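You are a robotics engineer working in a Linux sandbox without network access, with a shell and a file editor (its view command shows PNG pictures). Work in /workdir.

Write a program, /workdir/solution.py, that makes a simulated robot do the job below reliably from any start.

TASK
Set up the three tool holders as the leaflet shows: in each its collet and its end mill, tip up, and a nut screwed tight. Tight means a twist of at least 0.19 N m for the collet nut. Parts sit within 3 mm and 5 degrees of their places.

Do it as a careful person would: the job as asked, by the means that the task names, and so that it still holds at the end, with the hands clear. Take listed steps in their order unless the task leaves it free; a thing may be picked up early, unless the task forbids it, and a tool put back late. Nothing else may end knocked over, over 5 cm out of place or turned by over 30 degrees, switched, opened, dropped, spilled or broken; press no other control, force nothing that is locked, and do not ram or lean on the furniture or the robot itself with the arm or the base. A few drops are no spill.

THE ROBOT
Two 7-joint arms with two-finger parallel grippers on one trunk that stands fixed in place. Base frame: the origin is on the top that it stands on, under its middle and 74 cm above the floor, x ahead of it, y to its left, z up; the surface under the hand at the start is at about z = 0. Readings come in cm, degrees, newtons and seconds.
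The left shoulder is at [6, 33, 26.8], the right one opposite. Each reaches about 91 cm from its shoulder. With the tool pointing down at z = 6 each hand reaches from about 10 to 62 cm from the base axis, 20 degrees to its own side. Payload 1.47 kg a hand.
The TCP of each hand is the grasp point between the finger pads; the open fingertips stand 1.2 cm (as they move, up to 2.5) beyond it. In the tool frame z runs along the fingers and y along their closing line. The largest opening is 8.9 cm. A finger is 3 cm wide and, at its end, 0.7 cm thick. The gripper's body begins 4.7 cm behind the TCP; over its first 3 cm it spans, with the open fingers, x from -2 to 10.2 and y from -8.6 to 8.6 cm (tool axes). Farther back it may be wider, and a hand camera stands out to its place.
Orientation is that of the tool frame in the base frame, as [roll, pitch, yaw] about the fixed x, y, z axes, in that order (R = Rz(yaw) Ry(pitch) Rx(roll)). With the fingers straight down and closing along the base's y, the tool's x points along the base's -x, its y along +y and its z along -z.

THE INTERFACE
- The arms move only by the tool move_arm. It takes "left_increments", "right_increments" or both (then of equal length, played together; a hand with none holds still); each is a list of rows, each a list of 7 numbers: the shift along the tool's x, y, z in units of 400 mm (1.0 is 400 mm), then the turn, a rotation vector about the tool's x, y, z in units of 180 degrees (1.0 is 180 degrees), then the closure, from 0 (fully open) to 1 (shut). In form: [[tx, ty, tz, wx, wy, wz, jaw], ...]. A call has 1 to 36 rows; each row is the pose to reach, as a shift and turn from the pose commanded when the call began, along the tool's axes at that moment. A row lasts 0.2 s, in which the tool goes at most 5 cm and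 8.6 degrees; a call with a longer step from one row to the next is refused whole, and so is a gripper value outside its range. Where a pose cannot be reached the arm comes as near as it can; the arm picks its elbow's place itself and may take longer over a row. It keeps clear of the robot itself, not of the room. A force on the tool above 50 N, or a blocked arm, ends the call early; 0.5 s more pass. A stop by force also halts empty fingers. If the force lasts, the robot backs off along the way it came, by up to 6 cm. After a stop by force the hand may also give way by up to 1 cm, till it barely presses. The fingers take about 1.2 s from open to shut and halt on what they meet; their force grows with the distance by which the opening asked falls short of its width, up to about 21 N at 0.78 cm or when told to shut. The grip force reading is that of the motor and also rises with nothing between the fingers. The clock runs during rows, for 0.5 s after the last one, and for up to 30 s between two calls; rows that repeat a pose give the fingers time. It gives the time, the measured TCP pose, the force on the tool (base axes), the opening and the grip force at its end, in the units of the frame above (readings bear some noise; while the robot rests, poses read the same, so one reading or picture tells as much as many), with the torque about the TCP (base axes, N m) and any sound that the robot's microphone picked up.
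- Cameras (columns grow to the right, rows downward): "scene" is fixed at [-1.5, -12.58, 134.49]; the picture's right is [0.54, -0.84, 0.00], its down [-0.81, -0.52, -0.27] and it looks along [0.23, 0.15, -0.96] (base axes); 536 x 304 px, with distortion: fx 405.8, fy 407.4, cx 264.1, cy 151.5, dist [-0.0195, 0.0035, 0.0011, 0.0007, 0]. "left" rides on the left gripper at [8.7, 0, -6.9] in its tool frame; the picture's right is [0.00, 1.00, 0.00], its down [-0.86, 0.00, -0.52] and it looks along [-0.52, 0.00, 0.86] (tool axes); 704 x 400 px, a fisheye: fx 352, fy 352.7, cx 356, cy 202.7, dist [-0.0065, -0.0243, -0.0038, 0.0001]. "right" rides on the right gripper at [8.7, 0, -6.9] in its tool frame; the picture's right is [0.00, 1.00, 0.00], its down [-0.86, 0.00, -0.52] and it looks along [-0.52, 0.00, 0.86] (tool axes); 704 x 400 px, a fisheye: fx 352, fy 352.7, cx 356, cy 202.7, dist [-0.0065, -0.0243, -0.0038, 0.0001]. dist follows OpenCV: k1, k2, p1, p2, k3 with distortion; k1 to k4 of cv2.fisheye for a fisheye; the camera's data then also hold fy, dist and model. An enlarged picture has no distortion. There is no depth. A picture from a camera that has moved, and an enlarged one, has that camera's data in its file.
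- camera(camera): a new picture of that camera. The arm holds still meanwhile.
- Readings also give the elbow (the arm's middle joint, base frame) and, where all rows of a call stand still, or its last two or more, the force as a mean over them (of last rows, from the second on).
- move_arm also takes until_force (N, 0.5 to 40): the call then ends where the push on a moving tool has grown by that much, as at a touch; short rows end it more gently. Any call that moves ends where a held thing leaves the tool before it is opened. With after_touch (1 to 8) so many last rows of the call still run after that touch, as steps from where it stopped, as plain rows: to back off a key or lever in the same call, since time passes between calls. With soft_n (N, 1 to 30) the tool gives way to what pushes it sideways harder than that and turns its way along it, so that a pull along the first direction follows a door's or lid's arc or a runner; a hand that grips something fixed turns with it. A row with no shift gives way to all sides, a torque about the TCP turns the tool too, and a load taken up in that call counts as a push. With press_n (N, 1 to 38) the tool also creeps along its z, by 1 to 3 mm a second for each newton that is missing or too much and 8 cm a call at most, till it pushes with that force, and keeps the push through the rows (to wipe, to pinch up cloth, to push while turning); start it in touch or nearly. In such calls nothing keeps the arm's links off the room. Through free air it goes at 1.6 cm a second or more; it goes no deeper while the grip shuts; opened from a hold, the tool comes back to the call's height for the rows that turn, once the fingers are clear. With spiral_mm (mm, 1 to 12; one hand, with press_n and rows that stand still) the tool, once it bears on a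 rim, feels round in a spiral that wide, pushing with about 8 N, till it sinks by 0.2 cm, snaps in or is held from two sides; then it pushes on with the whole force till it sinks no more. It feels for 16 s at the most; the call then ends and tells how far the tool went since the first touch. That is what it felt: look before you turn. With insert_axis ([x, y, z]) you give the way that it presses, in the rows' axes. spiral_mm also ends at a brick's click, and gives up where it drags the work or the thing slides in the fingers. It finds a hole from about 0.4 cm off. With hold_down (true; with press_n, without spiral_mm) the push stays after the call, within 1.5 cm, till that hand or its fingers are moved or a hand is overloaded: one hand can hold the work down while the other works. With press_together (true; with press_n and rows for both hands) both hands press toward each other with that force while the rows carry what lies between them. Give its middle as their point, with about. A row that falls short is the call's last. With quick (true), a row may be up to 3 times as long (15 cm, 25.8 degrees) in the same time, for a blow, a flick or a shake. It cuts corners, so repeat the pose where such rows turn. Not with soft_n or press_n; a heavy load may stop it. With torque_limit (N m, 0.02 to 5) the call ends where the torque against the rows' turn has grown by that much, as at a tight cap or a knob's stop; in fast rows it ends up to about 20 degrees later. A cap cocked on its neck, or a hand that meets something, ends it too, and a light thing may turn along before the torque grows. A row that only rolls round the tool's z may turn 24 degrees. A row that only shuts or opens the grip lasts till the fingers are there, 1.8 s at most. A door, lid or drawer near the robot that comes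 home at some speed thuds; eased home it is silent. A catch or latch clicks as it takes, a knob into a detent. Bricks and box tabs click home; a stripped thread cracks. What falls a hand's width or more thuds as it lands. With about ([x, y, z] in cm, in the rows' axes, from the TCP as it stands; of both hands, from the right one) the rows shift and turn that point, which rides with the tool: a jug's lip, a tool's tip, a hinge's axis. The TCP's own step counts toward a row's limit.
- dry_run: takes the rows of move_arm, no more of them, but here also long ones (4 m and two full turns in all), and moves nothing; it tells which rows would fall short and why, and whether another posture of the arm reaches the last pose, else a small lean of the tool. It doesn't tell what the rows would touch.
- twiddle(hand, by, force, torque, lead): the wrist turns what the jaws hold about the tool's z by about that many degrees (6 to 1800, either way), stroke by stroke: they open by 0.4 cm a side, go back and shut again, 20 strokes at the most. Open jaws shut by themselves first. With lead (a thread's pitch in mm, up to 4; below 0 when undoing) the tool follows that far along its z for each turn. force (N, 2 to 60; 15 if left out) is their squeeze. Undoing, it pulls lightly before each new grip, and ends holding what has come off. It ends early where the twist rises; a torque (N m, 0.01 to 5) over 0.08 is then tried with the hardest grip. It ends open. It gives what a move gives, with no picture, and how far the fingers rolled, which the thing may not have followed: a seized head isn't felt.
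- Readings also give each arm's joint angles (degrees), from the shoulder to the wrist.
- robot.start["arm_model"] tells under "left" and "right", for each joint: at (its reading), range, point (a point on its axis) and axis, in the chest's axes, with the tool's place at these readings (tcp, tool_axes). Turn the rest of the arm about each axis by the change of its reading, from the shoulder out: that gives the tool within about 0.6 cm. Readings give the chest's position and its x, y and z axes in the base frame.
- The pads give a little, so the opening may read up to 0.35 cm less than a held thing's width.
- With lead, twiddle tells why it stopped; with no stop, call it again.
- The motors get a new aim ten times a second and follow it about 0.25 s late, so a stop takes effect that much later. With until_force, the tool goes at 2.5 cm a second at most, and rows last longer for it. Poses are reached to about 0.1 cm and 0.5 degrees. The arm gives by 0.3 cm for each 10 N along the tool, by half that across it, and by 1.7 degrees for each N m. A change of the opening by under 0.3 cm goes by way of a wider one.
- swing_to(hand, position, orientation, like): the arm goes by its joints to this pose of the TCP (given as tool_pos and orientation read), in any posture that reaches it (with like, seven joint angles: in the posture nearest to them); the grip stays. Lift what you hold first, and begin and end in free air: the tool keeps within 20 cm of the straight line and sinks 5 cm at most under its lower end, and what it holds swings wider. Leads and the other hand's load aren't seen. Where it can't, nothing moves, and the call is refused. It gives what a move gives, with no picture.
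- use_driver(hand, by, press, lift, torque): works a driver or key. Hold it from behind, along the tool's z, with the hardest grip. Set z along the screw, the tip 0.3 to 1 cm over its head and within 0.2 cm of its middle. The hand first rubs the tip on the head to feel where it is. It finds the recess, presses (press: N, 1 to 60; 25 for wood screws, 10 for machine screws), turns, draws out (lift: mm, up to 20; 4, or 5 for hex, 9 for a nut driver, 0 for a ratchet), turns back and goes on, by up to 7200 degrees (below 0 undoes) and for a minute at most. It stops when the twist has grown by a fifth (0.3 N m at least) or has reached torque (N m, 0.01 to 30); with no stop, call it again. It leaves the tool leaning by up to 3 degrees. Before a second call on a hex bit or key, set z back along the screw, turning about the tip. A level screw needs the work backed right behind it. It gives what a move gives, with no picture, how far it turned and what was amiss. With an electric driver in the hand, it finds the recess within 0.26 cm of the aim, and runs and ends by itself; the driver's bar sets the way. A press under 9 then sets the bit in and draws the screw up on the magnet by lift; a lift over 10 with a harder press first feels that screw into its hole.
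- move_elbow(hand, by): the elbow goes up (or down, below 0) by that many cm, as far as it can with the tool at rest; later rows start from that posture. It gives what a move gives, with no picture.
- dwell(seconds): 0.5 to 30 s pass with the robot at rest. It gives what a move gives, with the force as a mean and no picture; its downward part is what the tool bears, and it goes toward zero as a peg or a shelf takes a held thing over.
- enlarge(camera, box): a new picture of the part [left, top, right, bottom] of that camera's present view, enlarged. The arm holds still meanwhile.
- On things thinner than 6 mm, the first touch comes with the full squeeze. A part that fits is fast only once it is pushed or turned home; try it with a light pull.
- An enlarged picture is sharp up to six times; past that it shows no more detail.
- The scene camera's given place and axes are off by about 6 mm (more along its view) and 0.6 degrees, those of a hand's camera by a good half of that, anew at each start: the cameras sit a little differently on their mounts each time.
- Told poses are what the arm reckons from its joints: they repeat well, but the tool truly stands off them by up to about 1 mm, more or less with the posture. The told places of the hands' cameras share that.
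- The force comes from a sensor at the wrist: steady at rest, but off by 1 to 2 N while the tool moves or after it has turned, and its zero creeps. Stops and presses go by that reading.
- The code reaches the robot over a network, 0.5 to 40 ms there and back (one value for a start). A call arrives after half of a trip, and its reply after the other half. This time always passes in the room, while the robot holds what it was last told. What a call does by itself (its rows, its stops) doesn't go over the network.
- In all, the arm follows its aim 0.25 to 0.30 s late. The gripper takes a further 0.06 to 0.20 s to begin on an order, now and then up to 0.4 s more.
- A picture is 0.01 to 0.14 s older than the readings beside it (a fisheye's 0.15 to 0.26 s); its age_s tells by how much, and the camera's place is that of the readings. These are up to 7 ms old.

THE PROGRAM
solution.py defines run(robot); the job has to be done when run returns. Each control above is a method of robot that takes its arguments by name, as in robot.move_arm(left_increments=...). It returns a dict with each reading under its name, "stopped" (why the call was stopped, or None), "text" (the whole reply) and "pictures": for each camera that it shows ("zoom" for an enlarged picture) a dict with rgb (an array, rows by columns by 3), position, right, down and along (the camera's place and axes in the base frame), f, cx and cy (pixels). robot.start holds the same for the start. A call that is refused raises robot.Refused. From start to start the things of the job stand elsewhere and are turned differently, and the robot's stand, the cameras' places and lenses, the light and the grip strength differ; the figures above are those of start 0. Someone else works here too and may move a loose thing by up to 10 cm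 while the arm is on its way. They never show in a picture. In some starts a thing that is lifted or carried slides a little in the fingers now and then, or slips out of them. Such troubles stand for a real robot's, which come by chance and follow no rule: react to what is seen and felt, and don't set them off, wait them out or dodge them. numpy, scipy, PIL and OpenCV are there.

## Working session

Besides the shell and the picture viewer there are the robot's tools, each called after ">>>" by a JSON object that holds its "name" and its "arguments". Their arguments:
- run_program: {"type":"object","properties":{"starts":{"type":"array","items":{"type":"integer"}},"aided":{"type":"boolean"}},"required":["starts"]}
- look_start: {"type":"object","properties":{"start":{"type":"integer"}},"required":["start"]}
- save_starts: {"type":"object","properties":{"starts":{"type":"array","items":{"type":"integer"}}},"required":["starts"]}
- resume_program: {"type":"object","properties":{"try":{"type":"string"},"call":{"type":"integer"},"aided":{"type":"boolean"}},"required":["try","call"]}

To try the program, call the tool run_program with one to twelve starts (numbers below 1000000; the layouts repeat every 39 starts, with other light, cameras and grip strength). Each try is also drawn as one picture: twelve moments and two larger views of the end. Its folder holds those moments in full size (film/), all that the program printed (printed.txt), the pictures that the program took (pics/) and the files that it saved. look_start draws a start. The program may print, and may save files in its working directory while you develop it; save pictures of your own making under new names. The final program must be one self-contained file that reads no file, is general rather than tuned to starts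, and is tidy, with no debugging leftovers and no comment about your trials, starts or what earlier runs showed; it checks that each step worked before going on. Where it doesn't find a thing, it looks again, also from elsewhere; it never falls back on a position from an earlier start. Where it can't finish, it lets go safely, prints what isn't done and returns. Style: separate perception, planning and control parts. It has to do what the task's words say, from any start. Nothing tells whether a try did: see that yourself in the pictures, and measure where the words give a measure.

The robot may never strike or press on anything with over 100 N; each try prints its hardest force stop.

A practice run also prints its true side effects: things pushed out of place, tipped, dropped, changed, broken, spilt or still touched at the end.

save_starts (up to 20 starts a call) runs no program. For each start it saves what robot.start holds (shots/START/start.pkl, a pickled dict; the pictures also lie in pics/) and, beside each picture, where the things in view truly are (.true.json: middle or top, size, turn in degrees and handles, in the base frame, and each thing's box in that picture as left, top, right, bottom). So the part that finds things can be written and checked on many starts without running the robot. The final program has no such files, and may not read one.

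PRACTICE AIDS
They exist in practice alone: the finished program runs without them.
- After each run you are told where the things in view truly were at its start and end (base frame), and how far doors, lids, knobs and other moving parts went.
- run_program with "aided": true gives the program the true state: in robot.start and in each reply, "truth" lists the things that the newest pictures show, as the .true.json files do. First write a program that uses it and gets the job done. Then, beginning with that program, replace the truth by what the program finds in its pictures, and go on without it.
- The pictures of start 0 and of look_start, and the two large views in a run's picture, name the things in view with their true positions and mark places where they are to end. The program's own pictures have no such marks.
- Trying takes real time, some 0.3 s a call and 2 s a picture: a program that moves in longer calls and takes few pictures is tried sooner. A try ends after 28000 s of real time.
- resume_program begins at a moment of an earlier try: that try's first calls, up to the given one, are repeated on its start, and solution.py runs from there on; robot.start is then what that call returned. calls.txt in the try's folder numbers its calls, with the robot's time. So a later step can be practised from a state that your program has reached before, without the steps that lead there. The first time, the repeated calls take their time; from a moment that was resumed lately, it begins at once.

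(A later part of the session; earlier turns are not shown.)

>>> {"name": "run_program", "arguments": {"starts": [0,5,34,10], "aided": true}}

```text
start 0: the program ran to its end; ended at 286 s after 217 calls; force stops 0; side effects: none; picture: runs/012_start0/film.png
truly, at the start (base frame, cm): setting block middle [32.1, 5.6, 6.7], turned 18.0 degrees; small collet middle [48.0, 22.3, 2.1], turned 167.0 degrees; small end mill middle [26.9, -16.5, 4.6], turned -90.0 degrees; medium collet middle [34.4, 42.8, 2.1], turned -142.0 degrees; medium end mill middle [33.9, -19.5, 5.0], turned -90.0 degrees; large collet middle [18.7, 38.4, 2.1], turned -27.0 degrees; large end mill middle [40.9, -22.5, 5.4], turned -90.0 degrees; collet nut middle [46.0, 41.8, 1.1], turned -174.0 degrees; collet nut middle [19.4, 26.5, 1.1], turned 114.0 degrees; collet nut middle [41.8, 29.6, 2.0], turned -177.0 degrees; end mill board middle [33.5, -19.5, 1.7], turned -90.0 degrees; leaflet middle [65.0, 11.8, 13.3], turned -87.0 degrees; collet board middle [33.5, 30.5, 0.9], turned -90.0 degrees; blue t-shirt middle [61.9, -34.3, 4.4], its own corners (two of the hem, then the upper outer ends) [[61.8, -22.0, 0.2], [62.6, -36.2, 0.1], [52.3, -24.1, 0.1], [67.6, -27.1, 0.1]], the middle of its top edge [58.5, -47.9, 0.5], 13% lying open; window housing middle [54.5, -10.5, 73.6], turned -90.0 degrees
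truly, at the end (base frame, cm): setting block middle [32.1, 5.6, 6.7], turned 18.0 degrees; small collet middle [25.1, -0.5, 12.4], turned 126.0 degrees; small end mill middle [25.1, -0.5, 14.1], turned -75.0 degrees; medium collet middle [30.4, 10.8, 12.4], turned 89.0 degrees; medium end mill middle [30.4, 10.8, 14.5], turned -54.0 degrees; large collet middle [41.3, 4.6, 12.4], turned -34.0 degrees; large end mill middle [40.9, -22.5, 5.4], turned -90.0 degrees; collet nut middle [46.0, 41.8, 1.1], turned -174.0 degrees; collet nut middle [19.4, 26.5, 1.1], turned 114.0 degrees; collet nut middle [41.8, 29.6, 2.0], turned -177.0 degrees; collet board middle [33.5, 30.5, 0.9], turned -90.0 degrees; end mill board middle [33.5, -19.5, 1.7], turned -90.0 degrees; grey t-shirt middle [61.4, 45.2, 5.4], its own corners (two of the hem, then the upper outer ends) [[58.5, 36.4, 0.2], [60.3, 41.2, 0.1], [67.5, 34.9, 1.7], [65.7, 38.0, 0.5]], the middle of its top edge [61.9, 48.2, 9.8], 10% lying open; blue t-shirt middle [61.9, -34.3, 4.4], its own corners (two of the hem, then the upper outer ends) [[61.8, -22.0, 0.2], [62.6, -36.2, 0.1], [52.3, -24.1, 0.1], [67.6, -27.1, 0.1]], the middle of its top edge [58.5, -47.9, 0.5], 13% lying open
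266 medium end mill: it is not seen in the holder
277 medium end mill: it lies otherwise than planned for
278 Giving up: no way is found to take the medium end mill to its holder
286 Not done: the nut is not in the small holder; the medium end mill is not in the medium holder; the nut is not in the medium holder; the large end mill is not in the large holder; the nut is not in the large holder; the nut of the small holder is not tight; the nut of the medium holder is not tight; the nut of the large holder is not tight

start 5: the program ran to its end; ended at 549 s after 317 calls; force stops 0; side effects: none; picture: runs/012_start5/film.png
truly, at the start (base frame, cm): setting block middle [20.9, 5.2, 6.7], turned 73.0 degrees; small collet middle [43.9, 28.2, 2.9], turned 113.0 degrees; small end mill middle [26.9, -16.5, 4.6], turned -90.0 degrees; medium collet middle [31.6, 42.1, 2.1], turned -131.0 degrees; medium end mill middle [33.9, -19.5, 5.0], turned -90.0 degrees; large collet middle [42.4, 22.4, 2.9], turned 165.0 degrees; large end mill middle [40.9, -22.5, 5.4], turned -90.0 degrees; collet nut middle [44.9, 14.3, 1.1], turned -44.0 degrees; collet nut middle [43.8, 4.4, 1.1], turned 173.0 degrees; collet nut middle [44.1, 41.8, 1.1], turned 17.0 degrees; leaflet middle [66.4, 2.8, 13.3], turned -89.0 degrees; end mill board middle [33.5, -19.5, 1.7], turned -90.0 degrees; collet board middle [33.5, 30.5, 0.9], turned -90.0 degrees; blue t-shirt middle [61.9, -34.3, 4.4], its own corners (two of the hem, then the upper outer ends) [[61.8, -22.0, 0.2], [62.6, -36.2, 0.1], [52.3, -24.1, 0.1], [67.6, -27.1, 0.1]], the middle of its top edge [58.5, -47.9, 0.5], 13% lying open
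truly, at the end (base frame, cm): setting block middle [20.9, 5.2, 6.7], turned 73.0 degrees; small collet middle [22.0, -4.0, 12.4], turned 17.0 degrees; small end mill middle [22.0, -4.0, 14.1], turned -63.0 degrees; medium collet middle [15.6, 6.8, 12.4], turned 73.0 degrees; medium end mill middle [15.7, 6.8, 14.5], turned -43.0 degrees; large collet middle [26.9, 12.3, 12.4], turned -169.0 degrees; large end mill middle [26.9, 12.3, 14.9], turned -45.0 degrees; collet nut middle [15.6, 6.8, 13.7], turned -97.0 degrees; collet nut middle [22.0, -4.0, 13.3], turned 153.0 degrees; collet nut middle [44.1, 41.8, 1.1], turned 17.0 degrees; collet board middle [33.5, 30.5, 0.9], turned -90.0 degrees; end mill board middle [33.5, -19.5, 1.7], turned -90.0 degrees; grey t-shirt middle [61.4, 45.2, 5.4], its own corners (two of the hem, then the upper outer ends) [[58.5, 36.4, 0.2], [60.3, 41.2, 0.1], [67.5, 34.9, 1.7], [65.7, 38.0, 0.5]], the middle of its top edge [61.9, 48.2, 9.8], 10% lying open; blue t-shirt middle [61.9, -34.3, 4.4], its own corners (two of the hem, then the upper outer ends) [[61.8, -22.0, 0.2], [62.6, -36.2, 0.1], [52.3, -24.1, 0.1], [67.6, -27.1, 0.1]], the middle of its top edge [58.5, -47.9, 0.5], 13% lying open
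544 Giving up: the hand does not get down to the nut: the pose is out of reach
549 Not done: the nut is not in the large holder; the nut of the medium holder is not tight; the nut of the large holder is not tight

start 34: the program ran to its end; ended at 360 s after 270 calls; force stops 0; side effects: none; picture: runs/012_start34/film.png
truly, at the start (base frame, cm): setting block middle [35.6, -4.7, 6.7], turned 109.0 degrees; small collet middle [17.6, 26.3, 2.1], turned -67.0 degrees; small end mill middle [26.9, -26.5, 4.6], turned -90.0 degrees; medium collet middle [28.3, 32.7, 1.5], turned -180.0 degrees; medium end mill middle [33.9, -29.5, 5.0], turned -90.0 degrees; large collet middle [34.0, 33.5, 1.5], turned 2.0 degrees; large end mill middle [40.9, -32.5, 5.4], turned -90.0 degrees; collet nut middle [25.9, 15.9, 2.0], turned 162.0 degrees; collet nut middle [41.5, 30.1, 1.7], turned -20.0 degrees; collet nut middle [47.4, 19.6, 1.1], turned 107.0 degrees; end mill board middle [33.5, -29.5, 1.7], turned -90.0 degrees; blue t-shirt middle [61.9, -44.3, 4.4], its own corners (two of the hem, then the upper outer ends) [[61.8, -32.0, 0.2], [62.6, -46.2, 0.1], [52.3, -34.1, 0.1], [67.6, -37.1, 0.1]], the middle of its top edge [58.5, -57.9, 0.5], 13% lying open; collet board middle [33.5, 20.5, 0.9], turned -90.0 degrees; leaflet middle [64.0, 0.9, 13.3], turned -95.0 degrees
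truly, at the end (base frame, cm): setting block middle [35.6, -4.7, 6.7], turned 109.0 degrees; small collet middle [41.8, -11.6, 12.4], turned -7.0 degrees; medium collet middle [30.4, -6.5, 12.4], turned -116.0 degrees; medium end mill middle [33.9, -29.5, 5.0], turned -90.0 degrees; large collet middle [36.4, 4.6, 12.4], turned 20.0 degrees; large end mill middle [40.9, -32.5, 5.4], turned -90.0 degrees; collet nut middle [25.9, 15.9, 2.0], turned 162.0 degrees; collet nut middle [41.5, 30.1, 1.7], turned -20.0 degrees; collet nut middle [47.4, 19.6, 1.1], turned 107.0 degrees; end mill board middle [33.5, -29.5, 1.7], turned -90.0 degrees; collet board middle [33.5, 20.5, 0.9], turned -90.0 degrees; grey t-shirt middle [61.4, 35.2, 5.4], its own corners (two of the hem, then the upper outer ends) [[58.5, 26.4, 0.2], [60.3, 31.2, 0.1], [67.5, 24.9, 1.7], [65.7, 28.0, 0.5]], the middle of its top edge [61.9, 38.2, 9.8], 10% lying open; blue t-shirt middle [61.9, -44.3, 4.4], its own corners (two of the hem, then the upper outer ends) [[61.8, -32.0, 0.2], [62.6, -46.2, 0.1], [52.3, -34.1, 0.1], [67.6, -37.1, 0.1]], the middle of its top edge [58.5, -57.9, 0.5], 13% lying open
308 small end mill: it is not seen in the holder
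344 small end mill: the small end mill is not where it was
360 Giving up: no way is found to take the small end mill to its holder
360 Not done: the small end mill is not in the small holder; the nut is not in the small holder; the medium end mill is not in the medium holder; the nut is not in the medium holder; the large end mill is not in the large holder; the nut is not in the large holder; the nut of the small holder is not tight; the nut of the medium holder is not tight; the nut of the large holder is not tight

start 10: the program ran to its end; ended at 199 s after 159 calls; force stops 0; side effects: none; picture: runs/012_start10/film.png
truly, at the start (base frame, cm): setting block middle [29.2, 2.9, 6.7], turned 8.0 degrees; small collet middle [18.7, 34.4, 2.1], turned 53.0 degrees; small end mill middle [26.9, -16.5, 4.6], turned -90.0 degrees; medium collet middle [27.6, 28.4, 3.0], turned -35.0 degrees; medium end mill middle [33.9, -19.5, 5.0], turned -90.0 degrees; large collet middle [47.4, 27.3, 2.1], turned -133.0 degrees; large end mill middle [40.9, -22.5, 5.4], turned -90.0 degrees; collet nut middle [21.2, 42.6, 1.1], turned 28.0 degrees; collet nut middle [18.5, 27.9, 1.1], turned 100.0 degrees; collet nut middle [47.5, 18.0, 1.1], turned 88.0 degrees; blue t-shirt middle [61.9, -34.3, 4.4], its own corners (two of the hem, then the upper outer ends) [[61.8, -22.0, 0.2], [62.6, -36.2, 0.1], [52.3, -24.1, 0.1], [67.6, -27.1, 0.1]], the middle of its top edge [58.5, -47.9, 0.5], 13% lying open; end mill board middle [33.5, -19.5, 1.7], turned -90.0 degrees; collet board middle [33.5, 30.5, 0.9], turned -90.0 degrees; leaflet middle [63.9, 2.4, 13.3], turned -91.0 degrees
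truly, at the end (base frame, cm): setting block middle [29.2, 2.9, 6.7], turned 8.0 degrees; small collet middle [21.2, -1.9, 12.4], turned 0.0 degrees; small end mill middle [26.9, -16.5, 4.6], turned -90.0 degrees; medium collet middle [28.5, 8.4, 12.4], turned -150.0 degrees; medium end mill middle [33.9, -19.5, 5.0], turned -90.0 degrees; large collet middle [38.1, 0.4, 12.4], turned -173.0 degrees; large end mill middle [40.9, -22.5, 5.4], turned -90.0 degrees; collet nut middle [21.2, 42.6, 1.1], turned 28.0 degrees; collet nut middle [18.5, 27.9, 1.1], turned 100.0 degrees; collet nut middle [47.5, 18.0, 1.1], turned 88.0 degrees; end mill board middle [33.5, -19.5, 1.7], turned -90.0 degrees; collet board middle [33.5, 30.5, 0.9], turned -90.0 degrees; grey t-shirt middle [61.4, 45.2, 5.4], its own corners (two of the hem, then the upper outer ends) [[58.5, 36.4, 0.2], [60.3, 41.2, 0.1], [67.5, 34.9, 1.7], [65.7, 38.0, 0.5]], the middle of its top edge [61.9, 48.2, 9.8], 10% lying open; blue t-shirt middle [61.9, -34.3, 4.4], its own corners (two of the hem, then the upper outer ends) [[61.8, -22.0, 0.2], [62.6, -36.2, 0.1], [52.3, -24.1, 0.1], [67.6, -27.1, 0.1]], the middle of its top edge [58.5, -47.9, 0.5], 13% lying open; leaflet middle [63.9, 2.4, 13.3], turned -91.0 degrees
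Traceback (most recent call last):
  File "solution.py", line 1911, in run
    try: _run(Spy(robot))
         ~~~~^^^^^^^^^^^^
  File "solution.py", line 1842, in run
    job.run()
    ~~~~~~~^^
  File "solution.py", line 1606, in run
    self.fit(kinds[size], size)
    ~~~~~~~~^^^^^^^^^^^^^^^^^^^
  File "solution.py", line 1884, in w
    t=time.process_time(); r=f(*a,**k)
                             ~^^^^^^^^
  File "solution.py", line 1646, in fit
    part = self.pick(hand, part, move, tried)
  File "solution.py", line 1693, in pick
    part = part if why else self.scout.confirm(hand, part, 0.5)
                            ~~~~~~~~~~~~~~~~~~^^^^^^^^^^^^^^^^^
  File "solution.py", line 1563, in confirm
    bench.parts.remove(part)
    ~~~~~~~~~~~~~~~~~~^^^^^^
ValueError: list.remove(x): x not in list
```

```bash
cd /workdir; cut -c1-230 runs/012_start5/log.txt
```

```text
  35.1    holder v009 [26.92 12.01  7.11] moved [-0.4   0.27 -0.29] m0.87
  35.1    holder v010 [21.96 -4.25  7.14] moved [-0.45  0.07 -0.26] m0.93
  35.1    holder v011 [15.63  6.57  7.16] moved [-0.38  0.16 -0.24] m0.86
  35.1    survey v011 7.7s block [20.33  5.09  7.4 ] 73 boards [(array([33.6 , 29.87,  0.8 ]), 1), (array([ 33.38, -19.38,   0.8 ]), 0)] holders {'large': array([26.86, 11.9 ,  7.4 ]), 'small': array([21.95, -4.22,  7.4 ]), 'mediu
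  38.5    holder v012 [27.01 12.14  7.09] moved [ 0.15  0.24 -0.31] m0.90
  42.5    holder v013 [26.8  12.19  7.1 ] moved [-0.06  0.29 -0.3 ] m0.92
  49.2    holder v014 [26.95 12.38  7.12] moved [ 0.09  0.48 -0.28] m0.90
  49.2    calibrate v014 0.1s [-0.03  0.1  -0.21] [-0.39 -0.04  0.01] deg [26.92 12.24  7.39]
  60.2    holder v015 [21.7  -3.89  7.24] moved [-0.24  0.33 -0.16] m0.90
  64.3    holder v016 [22.07 -4.24  7.23] moved [ 0.12 -0.02 -0.17] m0.92
  70.7    holder v017 [22.26 -3.71  7.24] moved [ 0.31  0.51 -0.16] m0.90
  70.7    calibrate v017 0.1s [ 0.3  -0.17 -0.28] [-0.09 -0.23 -0.2 ] deg [22.02 -3.93  7.4 ]
  80.3    recognise v019 0.4s nut [44.94 14.1   1.3 ] t0.4 m0.89 | true collet nut d=[ 0.04 -0.2   0.2 ] t0 so1.00 spot[44.75 13.5   2.  ]
  80.3    recognise v020 0.4s nut [43.76  4.25  1.36] t0.5 m0.90 | true collet nut d=[-0.04 -0.15  0.26] t0 so1.00 spot[43.5  4.   2. ]
  84.1    recognise v022 0.5s large collet [42.48 22.32  2.86] t0.1 m0.77 | true large collet d=[ 0.08 -0.08 -0.04] t0 so0.70 spot[43.   23.25  2.  ]
  87.5    recognise v024 0.4s nut [44.14 41.62  1.28] t0.4 m0.84 | true collet nut d=[ 0.04 -0.18  0.18] t0 so0.96 spot[43.75 41.    2.  ]
  87.5    recognise v025 0.4s small collet [43.93 28.11  2.91] t0.0 m0.76 | true small collet d=[ 0.03 -0.09  0.01] t0 so0.96 spot[44.5  28.25  2.  ]
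  87.5    recognise v026 0.5s medium collet [31.71 42.07  2.04] t0.1 m0.74 | true medium collet d=[ 0.11 -0.03 -0.06] t0 so0.63 spot[31.75 42.5   2.  ]
  96.0    locate_loose v029 0.1s small end mill [ 26.95 -16.41   4.55] t0.0 m0.75 | true small end mill d=[ 0.05  0.09 -0.05] t0
  96.0    is_in_socket v029 0.0s 0.83
  98.9    locate_loose v031 0.1s medium end mill [ 33.94 -19.4    4.95] t0.0 m0.74 | true medium end mill d=[ 0.04  0.1  -0.05] t0
  98.9    is_in_socket v031 0.0s 0.79
  98.9    locate_loose v032 0.1s large end mill [ 40.92 -22.4    5.4 ] t0.0 m0.68 | true large end mill d=[0.02 0.1  0.  ] t0
  98.9    is_in_socket v032 0.0s 0.60
  98.9 fit small collet small
  98.9    plan v032 0.2s left small collet [43.93 28.11  2.91] t0.0 m0.76 | true small collet d=[ 0.03 -0.09  0.01] t0  gt-0 fr2.2 o4.6 c0.1+0.8+0.7 q[  7. -15.   0. 137.  -0.  58.  49.] q[ 66. -12.   0. 132.   0.  59.   6.]
 108.2    locate_loose v033 0.2s small collet [43.92 28.16  2.85] t0.0 m0.75 | true small collet d=[ 0.02 -0.04 -0.05] t0
 110.9    locate_loose v035 0.2s small collet [43.94 28.18  2.85] t0.0 m0.79 | true small collet d=[ 0.04 -0.02 -0.05] t0
 119.1 insert left w2.91
 122.0    locate_held v036 0.1s [-0.   -0.01  4.66] ax[ 0.  0. -1.] m0.70 change [-0.   -0.01 -0.01] | true small collet d=[ 0.09 -0.02 -0.01] t0
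 122.0    holder v037 [22.01 -4.04  7.38] moved [-0.01 -0.11 -0.02] m0.88
 124.4    locate_held v038 0.1s [ 0.   -0.01  4.66] ax[ 0.  0. -1.] m0.71 change [ 0. -0. -0.] | true small collet d=[ 0.1  -0.07 -0.05] t0
 124.4    holder v039 [22.02 -4.01  7.38] moved [0.01 0.02 0.  ] m0.87
 128.0 let_go foot [22.02 -4.01 11.35] F[ 0.1  0.  -1.7]
 131.3    holder v040 [22.02 -4.05  7.38] moved [ 0.01 -0.04 -0.01] m0.80
 131.3    locate_fitted v040 0.0s small collet [-0.    0.01  2.9 ] t0.4 m0.79 | true small collet d=[ 0.02 -0.05 -0.08] t0
 131.3 fit medium collet medium
 131.3    plan v040 0.3s left medium collet [31.71 42.07  2.04] t0.1 m0.74 | true medium collet d=[ 0.11 -0.03 -0.06] t0  gt-0 fr2.2 o4.6 c0.1+1.0+0.8 q[-20. -40.   0. 154.   0.  66.  61.] q[ 70. -38.  -0. 151.   0.  67.  -5.]
 136.2    locate_loose v041 0.2s medium collet [31.61 42.04  2.05] t0.0 m0.72 | true medium collet d=[ 0.01 -0.06 -0.05] t0
 139.1    locate_loose v043 0.2s medium collet [31.59 42.07  2.05] t0.0 m0.77 | true medium collet d=[-0.01 -0.03 -0.05] t0
 148.1 insert left w3.01
 151.7    locate_held v044 0.1s [0.04 0.   4.64] ax[ 0. -0. -1.] m0.73 change [ 0.04  0.   -0.02] | true medium collet d=[ 0.05 -0.06  0.01] t0
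 151.7    holder v045 [15.66  6.76  7.38] moved [-0.02  0.25 -0.02] m0.84
 154.4    locate_held v046 0.1s [0.04 0.   4.64] ax[ 0. -0. -1.] m0.75 change [-0.  0.  0.] | true medium collet d=[ 0.07 -0.05 -0.02] t0
 154.4    holder v047 [15.66  6.77  7.39] moved [0.   0.01 0.01] m0.84
 158.0 let_go foot [15.66  6.77 11.37] F[-0.2  0.1 -1.6]
 161.3    holder v048 [15.65  6.78  7.39] moved [-0.01  0.01 -0.01] m0.76
 161.3    locate_fitted v048 0.1s medium collet [-0.    0.01  2.9 ] t0.4 m0.82 | true medium collet d=[ 0.06 -0.02 -0.06] t0
 161.3 fit large collet large
 161.3    plan v048 0.2s left large collet [42.48 22.32  2.86] t0.1 m0.77 | true large collet d=[ 0.08 -0.08 -0.04] t0  gt-0 fr2.2 o4.6 c0.1+0.8+0.7 q[ 16. -16.  -0. 136.   0.  59. -56.] q[ 45. -35.   0. 149.   0.  66.  -0.]
 165.6    locate_loose v049 0.2s large collet [42.43 22.37  2.85] t0.0 m0.81 | true large collet d=[ 0.03 -0.03 -0.05] t0
 168.3    locate_loose v051 0.2s large collet [42.43 22.36  2.85] t0.0 m0.85 | true large collet d=[ 0.03 -0.04 -0.05] t0
 176.7 insert left w3.01
 179.7    locate_held v052 0.1s [-0.05  0.01  4.62] ax[ 0. -0. -1.] m0.70 change [-0.05  0.01 -0.05] | true large collet d=[ 0.11 -0.05 -0.02] t0
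 179.7    holder v053 [26.92 12.25  7.4 ] moved [-0.01  0.    0.  ] m0.88
 182.4    locate_held v054 0.1s [-0.04  0.    4.61] ax[ 0. -0. -1.] m0.73 change [ 0. -0. -0.] | true large collet d=[ 0.06 -0.11  0.04] t0
 182.4    holder v055 [26.93 12.22  7.4 ] moved [ 0.01 -0.03  0.01] m0.88
 186.0 let_go foot [26.93 12.22 11.41] F[ 0.3 -0.1 -1.4]
 189.1    holder v056 [26.92 12.24  7.37] moved [-0.    0.02 -0.03] m0.81
 189.1    locate_fitted v056 0.1s large collet [-0.    0.    2.91] t0.2 m0.71 | true large collet d=[ 0.02 -0.06 -0.07] t0
 189.1 fit small end mill small
 189.1    plan v056 0.3s right small end mill [ 26.95 -16.41   4.55] t0.0 m0.75 | true small end mill d=[ 0.05  0.09 -0.05] t0  gt-0 fr4.7 o2.4 c0.0+1.0+0.7 q[ 38. -42.  -0. 151.  -0.  71.   6.] q[ 61. -28.  -0. 140.  -0.  68.   1
 198.8    locate_loose v057 0.1s small end mill [ 27.   -16.45   4.55] t0.0 m0.76 | true small end mill d=[ 0.1   0.05 -0.05] t0
 198.8    is_in_socket v057 0.0s 0.78
 201.4    locate_loose v059 0.1s small end mill [ 27.   -16.43   4.55] t0.0 m0.78 | true small end mill d=[ 0.1   0.07 -0.05] t0
 201.4    is_in_socket v059 0.0s 0.79
 209.6 insert right w0.81
 212.7    locate_held v060 0.1s [-0.12 -0.01  7.33] ax[ 0.01  0.   -1.  ] m0.91 change [-0.12 -0.01  0.16] | true small end mill d=[-0.05 -0.02 -0.23] t0
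 212.7    holder v061 [22.03 -3.93  7.39] moved [0.   0.12 0.01] m0.88
 215.7    locate_held v062 0.1s [-0.15 -0.01  7.39] ax[ 0.01  0.   -1.  ] m0.84 change [-0.04  0.    0.06] | true small end mill d=[-0.02 -0.08 -0.21] t1
 215.7    holder v063 [22.   -3.91  7.38] moved [-0.03  0.02 -0.01] m0.88
 221.2     move_arm right [21.95, -3.96, 17.43] F [-0.2, -0.6, -0.2] w 0.81 stopped in row 18 (right hand): the force on the tool changed by as much as was asked; the commanded pose now  []
 221.2 let_go foot [21.93 -4.03 10.04] F[-0.2 -0.6 -0.2]
 224.5    holder v064 [22.01 -3.9   7.4 ] moved [0.01 0.01 0.02] m0.90
 224.5    locate_fitted v064 0.0s small end mill [ 0.   -0.01  2.46] t0.1 m0.49 | true small end mill d=[ 0.01  0.1  -0.49] t0
 224.5 fit medium end mill medium
 224.5    plan v064 0.3s right medium end mill [ 33.94 -19.4    4.95] t0.0 m0.74 | true medium end mill d=[ 0.04  0.1  -0.05] t0  gt-0 fr4.7 o2.8 c0.0+0.8+0.7 q[ 26. -33.  -0. 140.  -0.  73.  -2.] q[ 76. -13.  -0. 122.  -0.  71.  
 228.6    locate_loose v065 0.1s medium end mill [ 34.01 -19.44   4.95] t0.0 m0.76 | true medium end mill d=[ 0.11  0.06 -0.05] t0
 228.6    is_in_socket v065 0.0s 0.76
 231.6    locate_loose v067 0.1s medium end mill [ 34.01 -19.43   4.95] t0.0 m0.80 | true medium end mill d=[ 0.11  0.07 -0.05] t0
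 231.6    is_in_socket v067 0.0s 0.82
 240.1 insert right w1.21
 243.7    locate_held v068 0.1s [-0.15 -0.02  7.31] ax[ 0.02  0.01 -1.  ] m0.93 change [-0.15 -0.02  0.12] | true medium end mill d=[ 0.07  0.03 -0.08] t0
 243.7    holder v069 [15.69  6.88  7.42] moved [0.04 0.1  0.03] m0.83
 248.1    locate_held v070 0.1s [-0.14 -0.02  7.28] ax[ 0.02  0.   -1.  ] m0.90 change [ 0.01  0.01 -0.03] | true medium end mill d=[ 0.09  0.05 -0.04] t1
 248.1    holder v071 [15.68  6.9   7.4 ] moved [-0.01  0.03 -0.02] m0.81
 253.5 let_go foot [15.68  6.9  10.  ] F[-0.2 -2.1  4. ]
 257.2    holder v072 [15.67  6.88  7.4 ] moved [-0.01 -0.02 -0.  ] m0.81
 257.2    locate_fitted v072 0.0s medium end mill [-0.01 -0.    2.45] t0.1 m0.35 | true medium end mill d=[-0.03  0.08 -0.5 ] t0
 257.2 fit large end mill large
 257.2    plan v072 0.3s right large end mill [ 40.92 -22.4    5.4 ] t0.0 m0.68 | true large end mill d=[0.02 0.1  0.  ] t0  gt-0 fr4.7 o3.2 c0.0+0.7+0.7 q[ 17. -22.  -0. 130.  -0.  72.   2.] q[ 65.   4.  -0. 103.   0.  74.   5.]
 261.7    locate_loose v073 0.1s large end mill [ 41.   -22.43   5.4 ] t0.0 m0.71 | true large end mill d=[ 0.1   0.07 -0.  ] t0
 261.7    is_in_socket v073 0.0s 0.63
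 264.7    locate_loose v075 0.1s large end mill [ 41.   -22.43   5.4 ] t0.0 m0.75 | true large end mill d=[0.1  0.07 0.  ] t0
 264.7    is_in_socket v075 0.0s 0.71
 273.4 insert right w1.55
 277.0    locate_held v076 0.1s [ 0.06 -0.02  7.02] ax[-0.  0. -1.] m0.79 change [ 0.06 -0.02 -0.18] | true large end mill d=[0.08 0.06 0.18] t0
 277.0    holder v077 [26.93 12.33  7.39] moved [0.01 0.09 0.02] m0.89
 281.8    locate_held v078 0.1s [ 0.05 -0.02  7.04] ax[-0.  0. -1.] m0.78 change [-0.   -0.    0.02] | true large end mill d=[0.09 0.07 0.17] t0
 281.8    holder v079 [26.94 12.35  7.4 ] moved [0.01 0.02 0.02] m0.87
 284.6     move_arm right [26.92, 12.36, 21.34] F [-0.1, -0.6, -0.9] w 1.55 stopped in row 6 (right hand): the force on the tool changed by as much as was asked; the commanded pose now l []
 286.1    locate_held v080 0.1s [-0.04 -0.01  7.15] ax[ 0.  0. -1.] m0.73 change [-0.1   0.01  0.11] | true large end mill d=[ 0.08 -0.04  0.05] t0
 286.1    holder v081 [26.96 12.34  7.41] moved [ 0.02 -0.01  0.01] m0.87
 291.6     move_arm right [26.91, 12.34, 17.46] F [-0.4, -0.8, 0.6] w 1.55 stopped in row 18 (right hand): the force on the tool changed by as much as was asked; the commanded pose now  []
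 291.6 let_go foot [26.88 12.29 10.31] F[-0.4 -0.8  0.6]
 294.7    holder v082 [26.96 12.36  7.41] moved [-0.    0.02 -0.01] m0.87
 294.7    locate_fitted v082 0.0s large end mill [ 0.   -0.    2.48] t0.1 m0.51 | true large end mill d=[ 0.06  0.06 -0.42] t0
 294.7 fit nut small
 294.7    plan v082 0.3s left nut [43.76  4.25  1.36] t0.5 m0.90 | true collet nut d=[-0.04 -0.15  0.26] t0  gt-0 fr0.8 o6.6 c0.5+0.7+0.7 q[ 37.   0.   0. 113.   1.  66.   1.] q[ 66. -14.   0. 127.   0.  67.   6.]
 304.0    locate_loose v083 0.1s nut [43.84  4.35  1.13] t0.0 m0.94 | true collet nut d=[ 0.04 -0.05  0.03] t0
 307.2    locate_loose v085 0.1s nut [43.84  4.39  1.14] t0.0 m0.88 | true collet nut d=[ 0.04 -0.01  0.04] t0
 316.7 insert left w4.96
 319.1    locate_held v086 0.1s [-0.01 -0.    3.03] ax[-0. -0. -1.] m0.82 change [-0.01 -0.    0.02] | true collet nut d=[ 0.12 -0.14  0.01] t0
 319.1    holder v087 [22.02 -4.04  7.35] moved [ 0.   -0.14 -0.05] m0.86
 322.0    locate_held v088 0.1s [ 0.   -0.    3.03] ax[-0.  0. -1.] m0.75 change [ 0.01 -0.   -0.  ] | true collet nut d=[ 0.04 -0.11  0.01] t0
 322.0    holder v089 [21.99 -4.01  7.36] moved [-0.03  0.03  0.02] m0.86
 326.0    locate_held v090 0.1s [-0.01  0.    3.03] ax[-0. -0. -1.] m0.73 change [-0.01  0.    0.  ] | true collet nut d=[ 0.12 -0.04  0.01] t0
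 326.0    holder v091 [22.03 -4.03  7.41] moved [ 0.04 -0.01  0.04] m0.90
 329.1     move_arm left [22.01, -4.02, 15.82] F [0.0, 0.3, 0.4] w 4.96 stopped in row 7 (left hand): the force on the tool changed by as much as was asked; the commanded pose now li []
 329.1 let_go foot [22.01 -4.02 12.79] F[0.  0.3 0.4]
 332.2    holder v092 [22.02 -4.03  7.36] moved [-0.01  0.   -0.05] m0.60
 332.2    locate_fitted v092 0.0s nut [-0.    0.    5.36] t0.6 m0.91 | true collet nut d=[ 0.03 -0.03 -0.05] t0
 333.1 tighten small
 336.4    holder v093 [22.03 -4.02  7.37] moved [0.01 0.01 0.01] m0.91
 336.4    locate_fitted v093 0.0s nut [-0.    0.    5.37] t0.6 m0.83 | true collet nut d=[ 0.04 -0.02 -0.03] t0
 371.2     twiddle left [21.97, -3.98, 15.61] F [-0.2, 0.1, -0.1] w 7.41 None ['fingers rolled: 360.0', 'strokes: 4']
 402.8     twiddle left [22.0, -3.95, 15.48] F [0.2, 0.0, -0.2] w 7.35 None ['fingers rolled: 360.0', 'strokes: 4']
 434.9     twiddle left [21.96, -3.97, 15.39] F [0.1, 0.2, 0.0] w 7.35 None ['fingers rolled: 360.0', 'strokes: 4']
 475.1     twiddle left [21.96, -3.99, 15.06] F [-0.1, -0.3, 0.0] w 7.35 the twist at the wrist rose to the torque asked for ['fingers rolled: 340.0', 'strokes: 5']
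 478.0    holder v094 [21.99 -4.01  7.39] moved [-0.04  0.    0.02] m0.90
 478.0    locate_fitted v094 0.0s nut [-0.    0.01  4.76] t0.6 m0.81 | true collet nut d=[-0.   -0.02 -0.02] t0
 478.0 fit nut medium
 478.0    plan v094 0.3s left nut [44.94 14.1   1.3 ] t0.4 m0.89 | true collet nut d=[ 0.04 -0.2   0.2 ] t0  gt-0 fr0.8 o6.6 c0.5+0.7+0.9 q[ 26.  -8.   0. 122.   0.  65.   4.] q[ 70. -40.  -0. 147.   0.  73.  -5.]
 482.1    locate_loose v095 0.1s nut [44.92 14.25  1.13] t0.0 m0.94 | true collet nut d=[ 0.02 -0.05  0.03] t0
 485.3    locate_loose v097 0.1s nut [44.97 14.27  1.14] t0.0 m0.82 | true collet nut d=[ 0.07 -0.03  0.04] t0
 494.8 insert left w4.99
 497.7    locate_held v098 0.1s [-0.03 -0.    3.03] ax[-0. -0. -1.] m0.84 change [-0.03 -0.    0.01] | true collet nut d=[ 0.1  -0.13  0.05] t0
 497.7    holder v099 [15.66  6.75  7.38] moved [-0.01 -0.13 -0.02] m0.81
 500.4    locate_held v100 0.1s [-0.03  0.    3.02] ax[-0.01 -0.   -1.  ] m0.86 change [ 0.01  0.   -0.  ] | true collet nut d=[ 0.06 -0.08  0.09] t0
 500.4    holder v101 [15.66  6.75  7.42] moved [-0.   -0.01  0.03] m0.81
 504.7    locate_held v102 0.1s [-0.03  0.    3.02] ax[-0.01 -0.   -1.  ] m0.69 change [-0.  0.  0.] | true collet nut d=[ 0.06 -0.11  0.06] t0
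 504.7    holder v103 [15.66  6.77  7.41] moved [ 0.    0.02 -0.  ] m0.83
 507.9     move_arm left [15.64, 6.74, 15.82] F [-0.1, 0.2, 0.1] w 4.99 stopped in row 7 (left hand): the force on the tool changed by as much as was asked; the commanded pose now li []
 507.9 let_go foot [15.62  6.79 12.8 ] F[-0.1  0.2  0.1]
 511.0    holder v104 [15.65  6.77  7.38] moved [-0.02 -0.   -0.03] m0.54
 511.0    locate_fitted v104 0.0s nut [0.   0.   5.37] t0.6 m0.86 | true collet nut d=[ 0.05 -0.04 -0.02] t0
 512.0 tighten medium
 515.3    holder v105 [15.67  6.75  7.37] moved [ 0.03 -0.02 -0.01] m0.83
 515.3    locate_fitted v105 0.0s nut [-0.    0.01  5.38] t0.6 m0.77 | true collet nut d=[ 0.08 -0.05 -0.02] t0
 541.3     twiddle left [15.6, 6.83, 15.66] F [0.7, -0.2, 0.1] w 7.44 None ['fingers rolled: 360.0', 'strokes: 3']
 543.7 PRINT Giving up: the hand does not get down to the nut: the pose is out of reach
 549.4 PRINT Not done: the nut is not in the large holder; the nut of the medium holder is not tight; the nut of the large holder is not tight
 549.4 end
```

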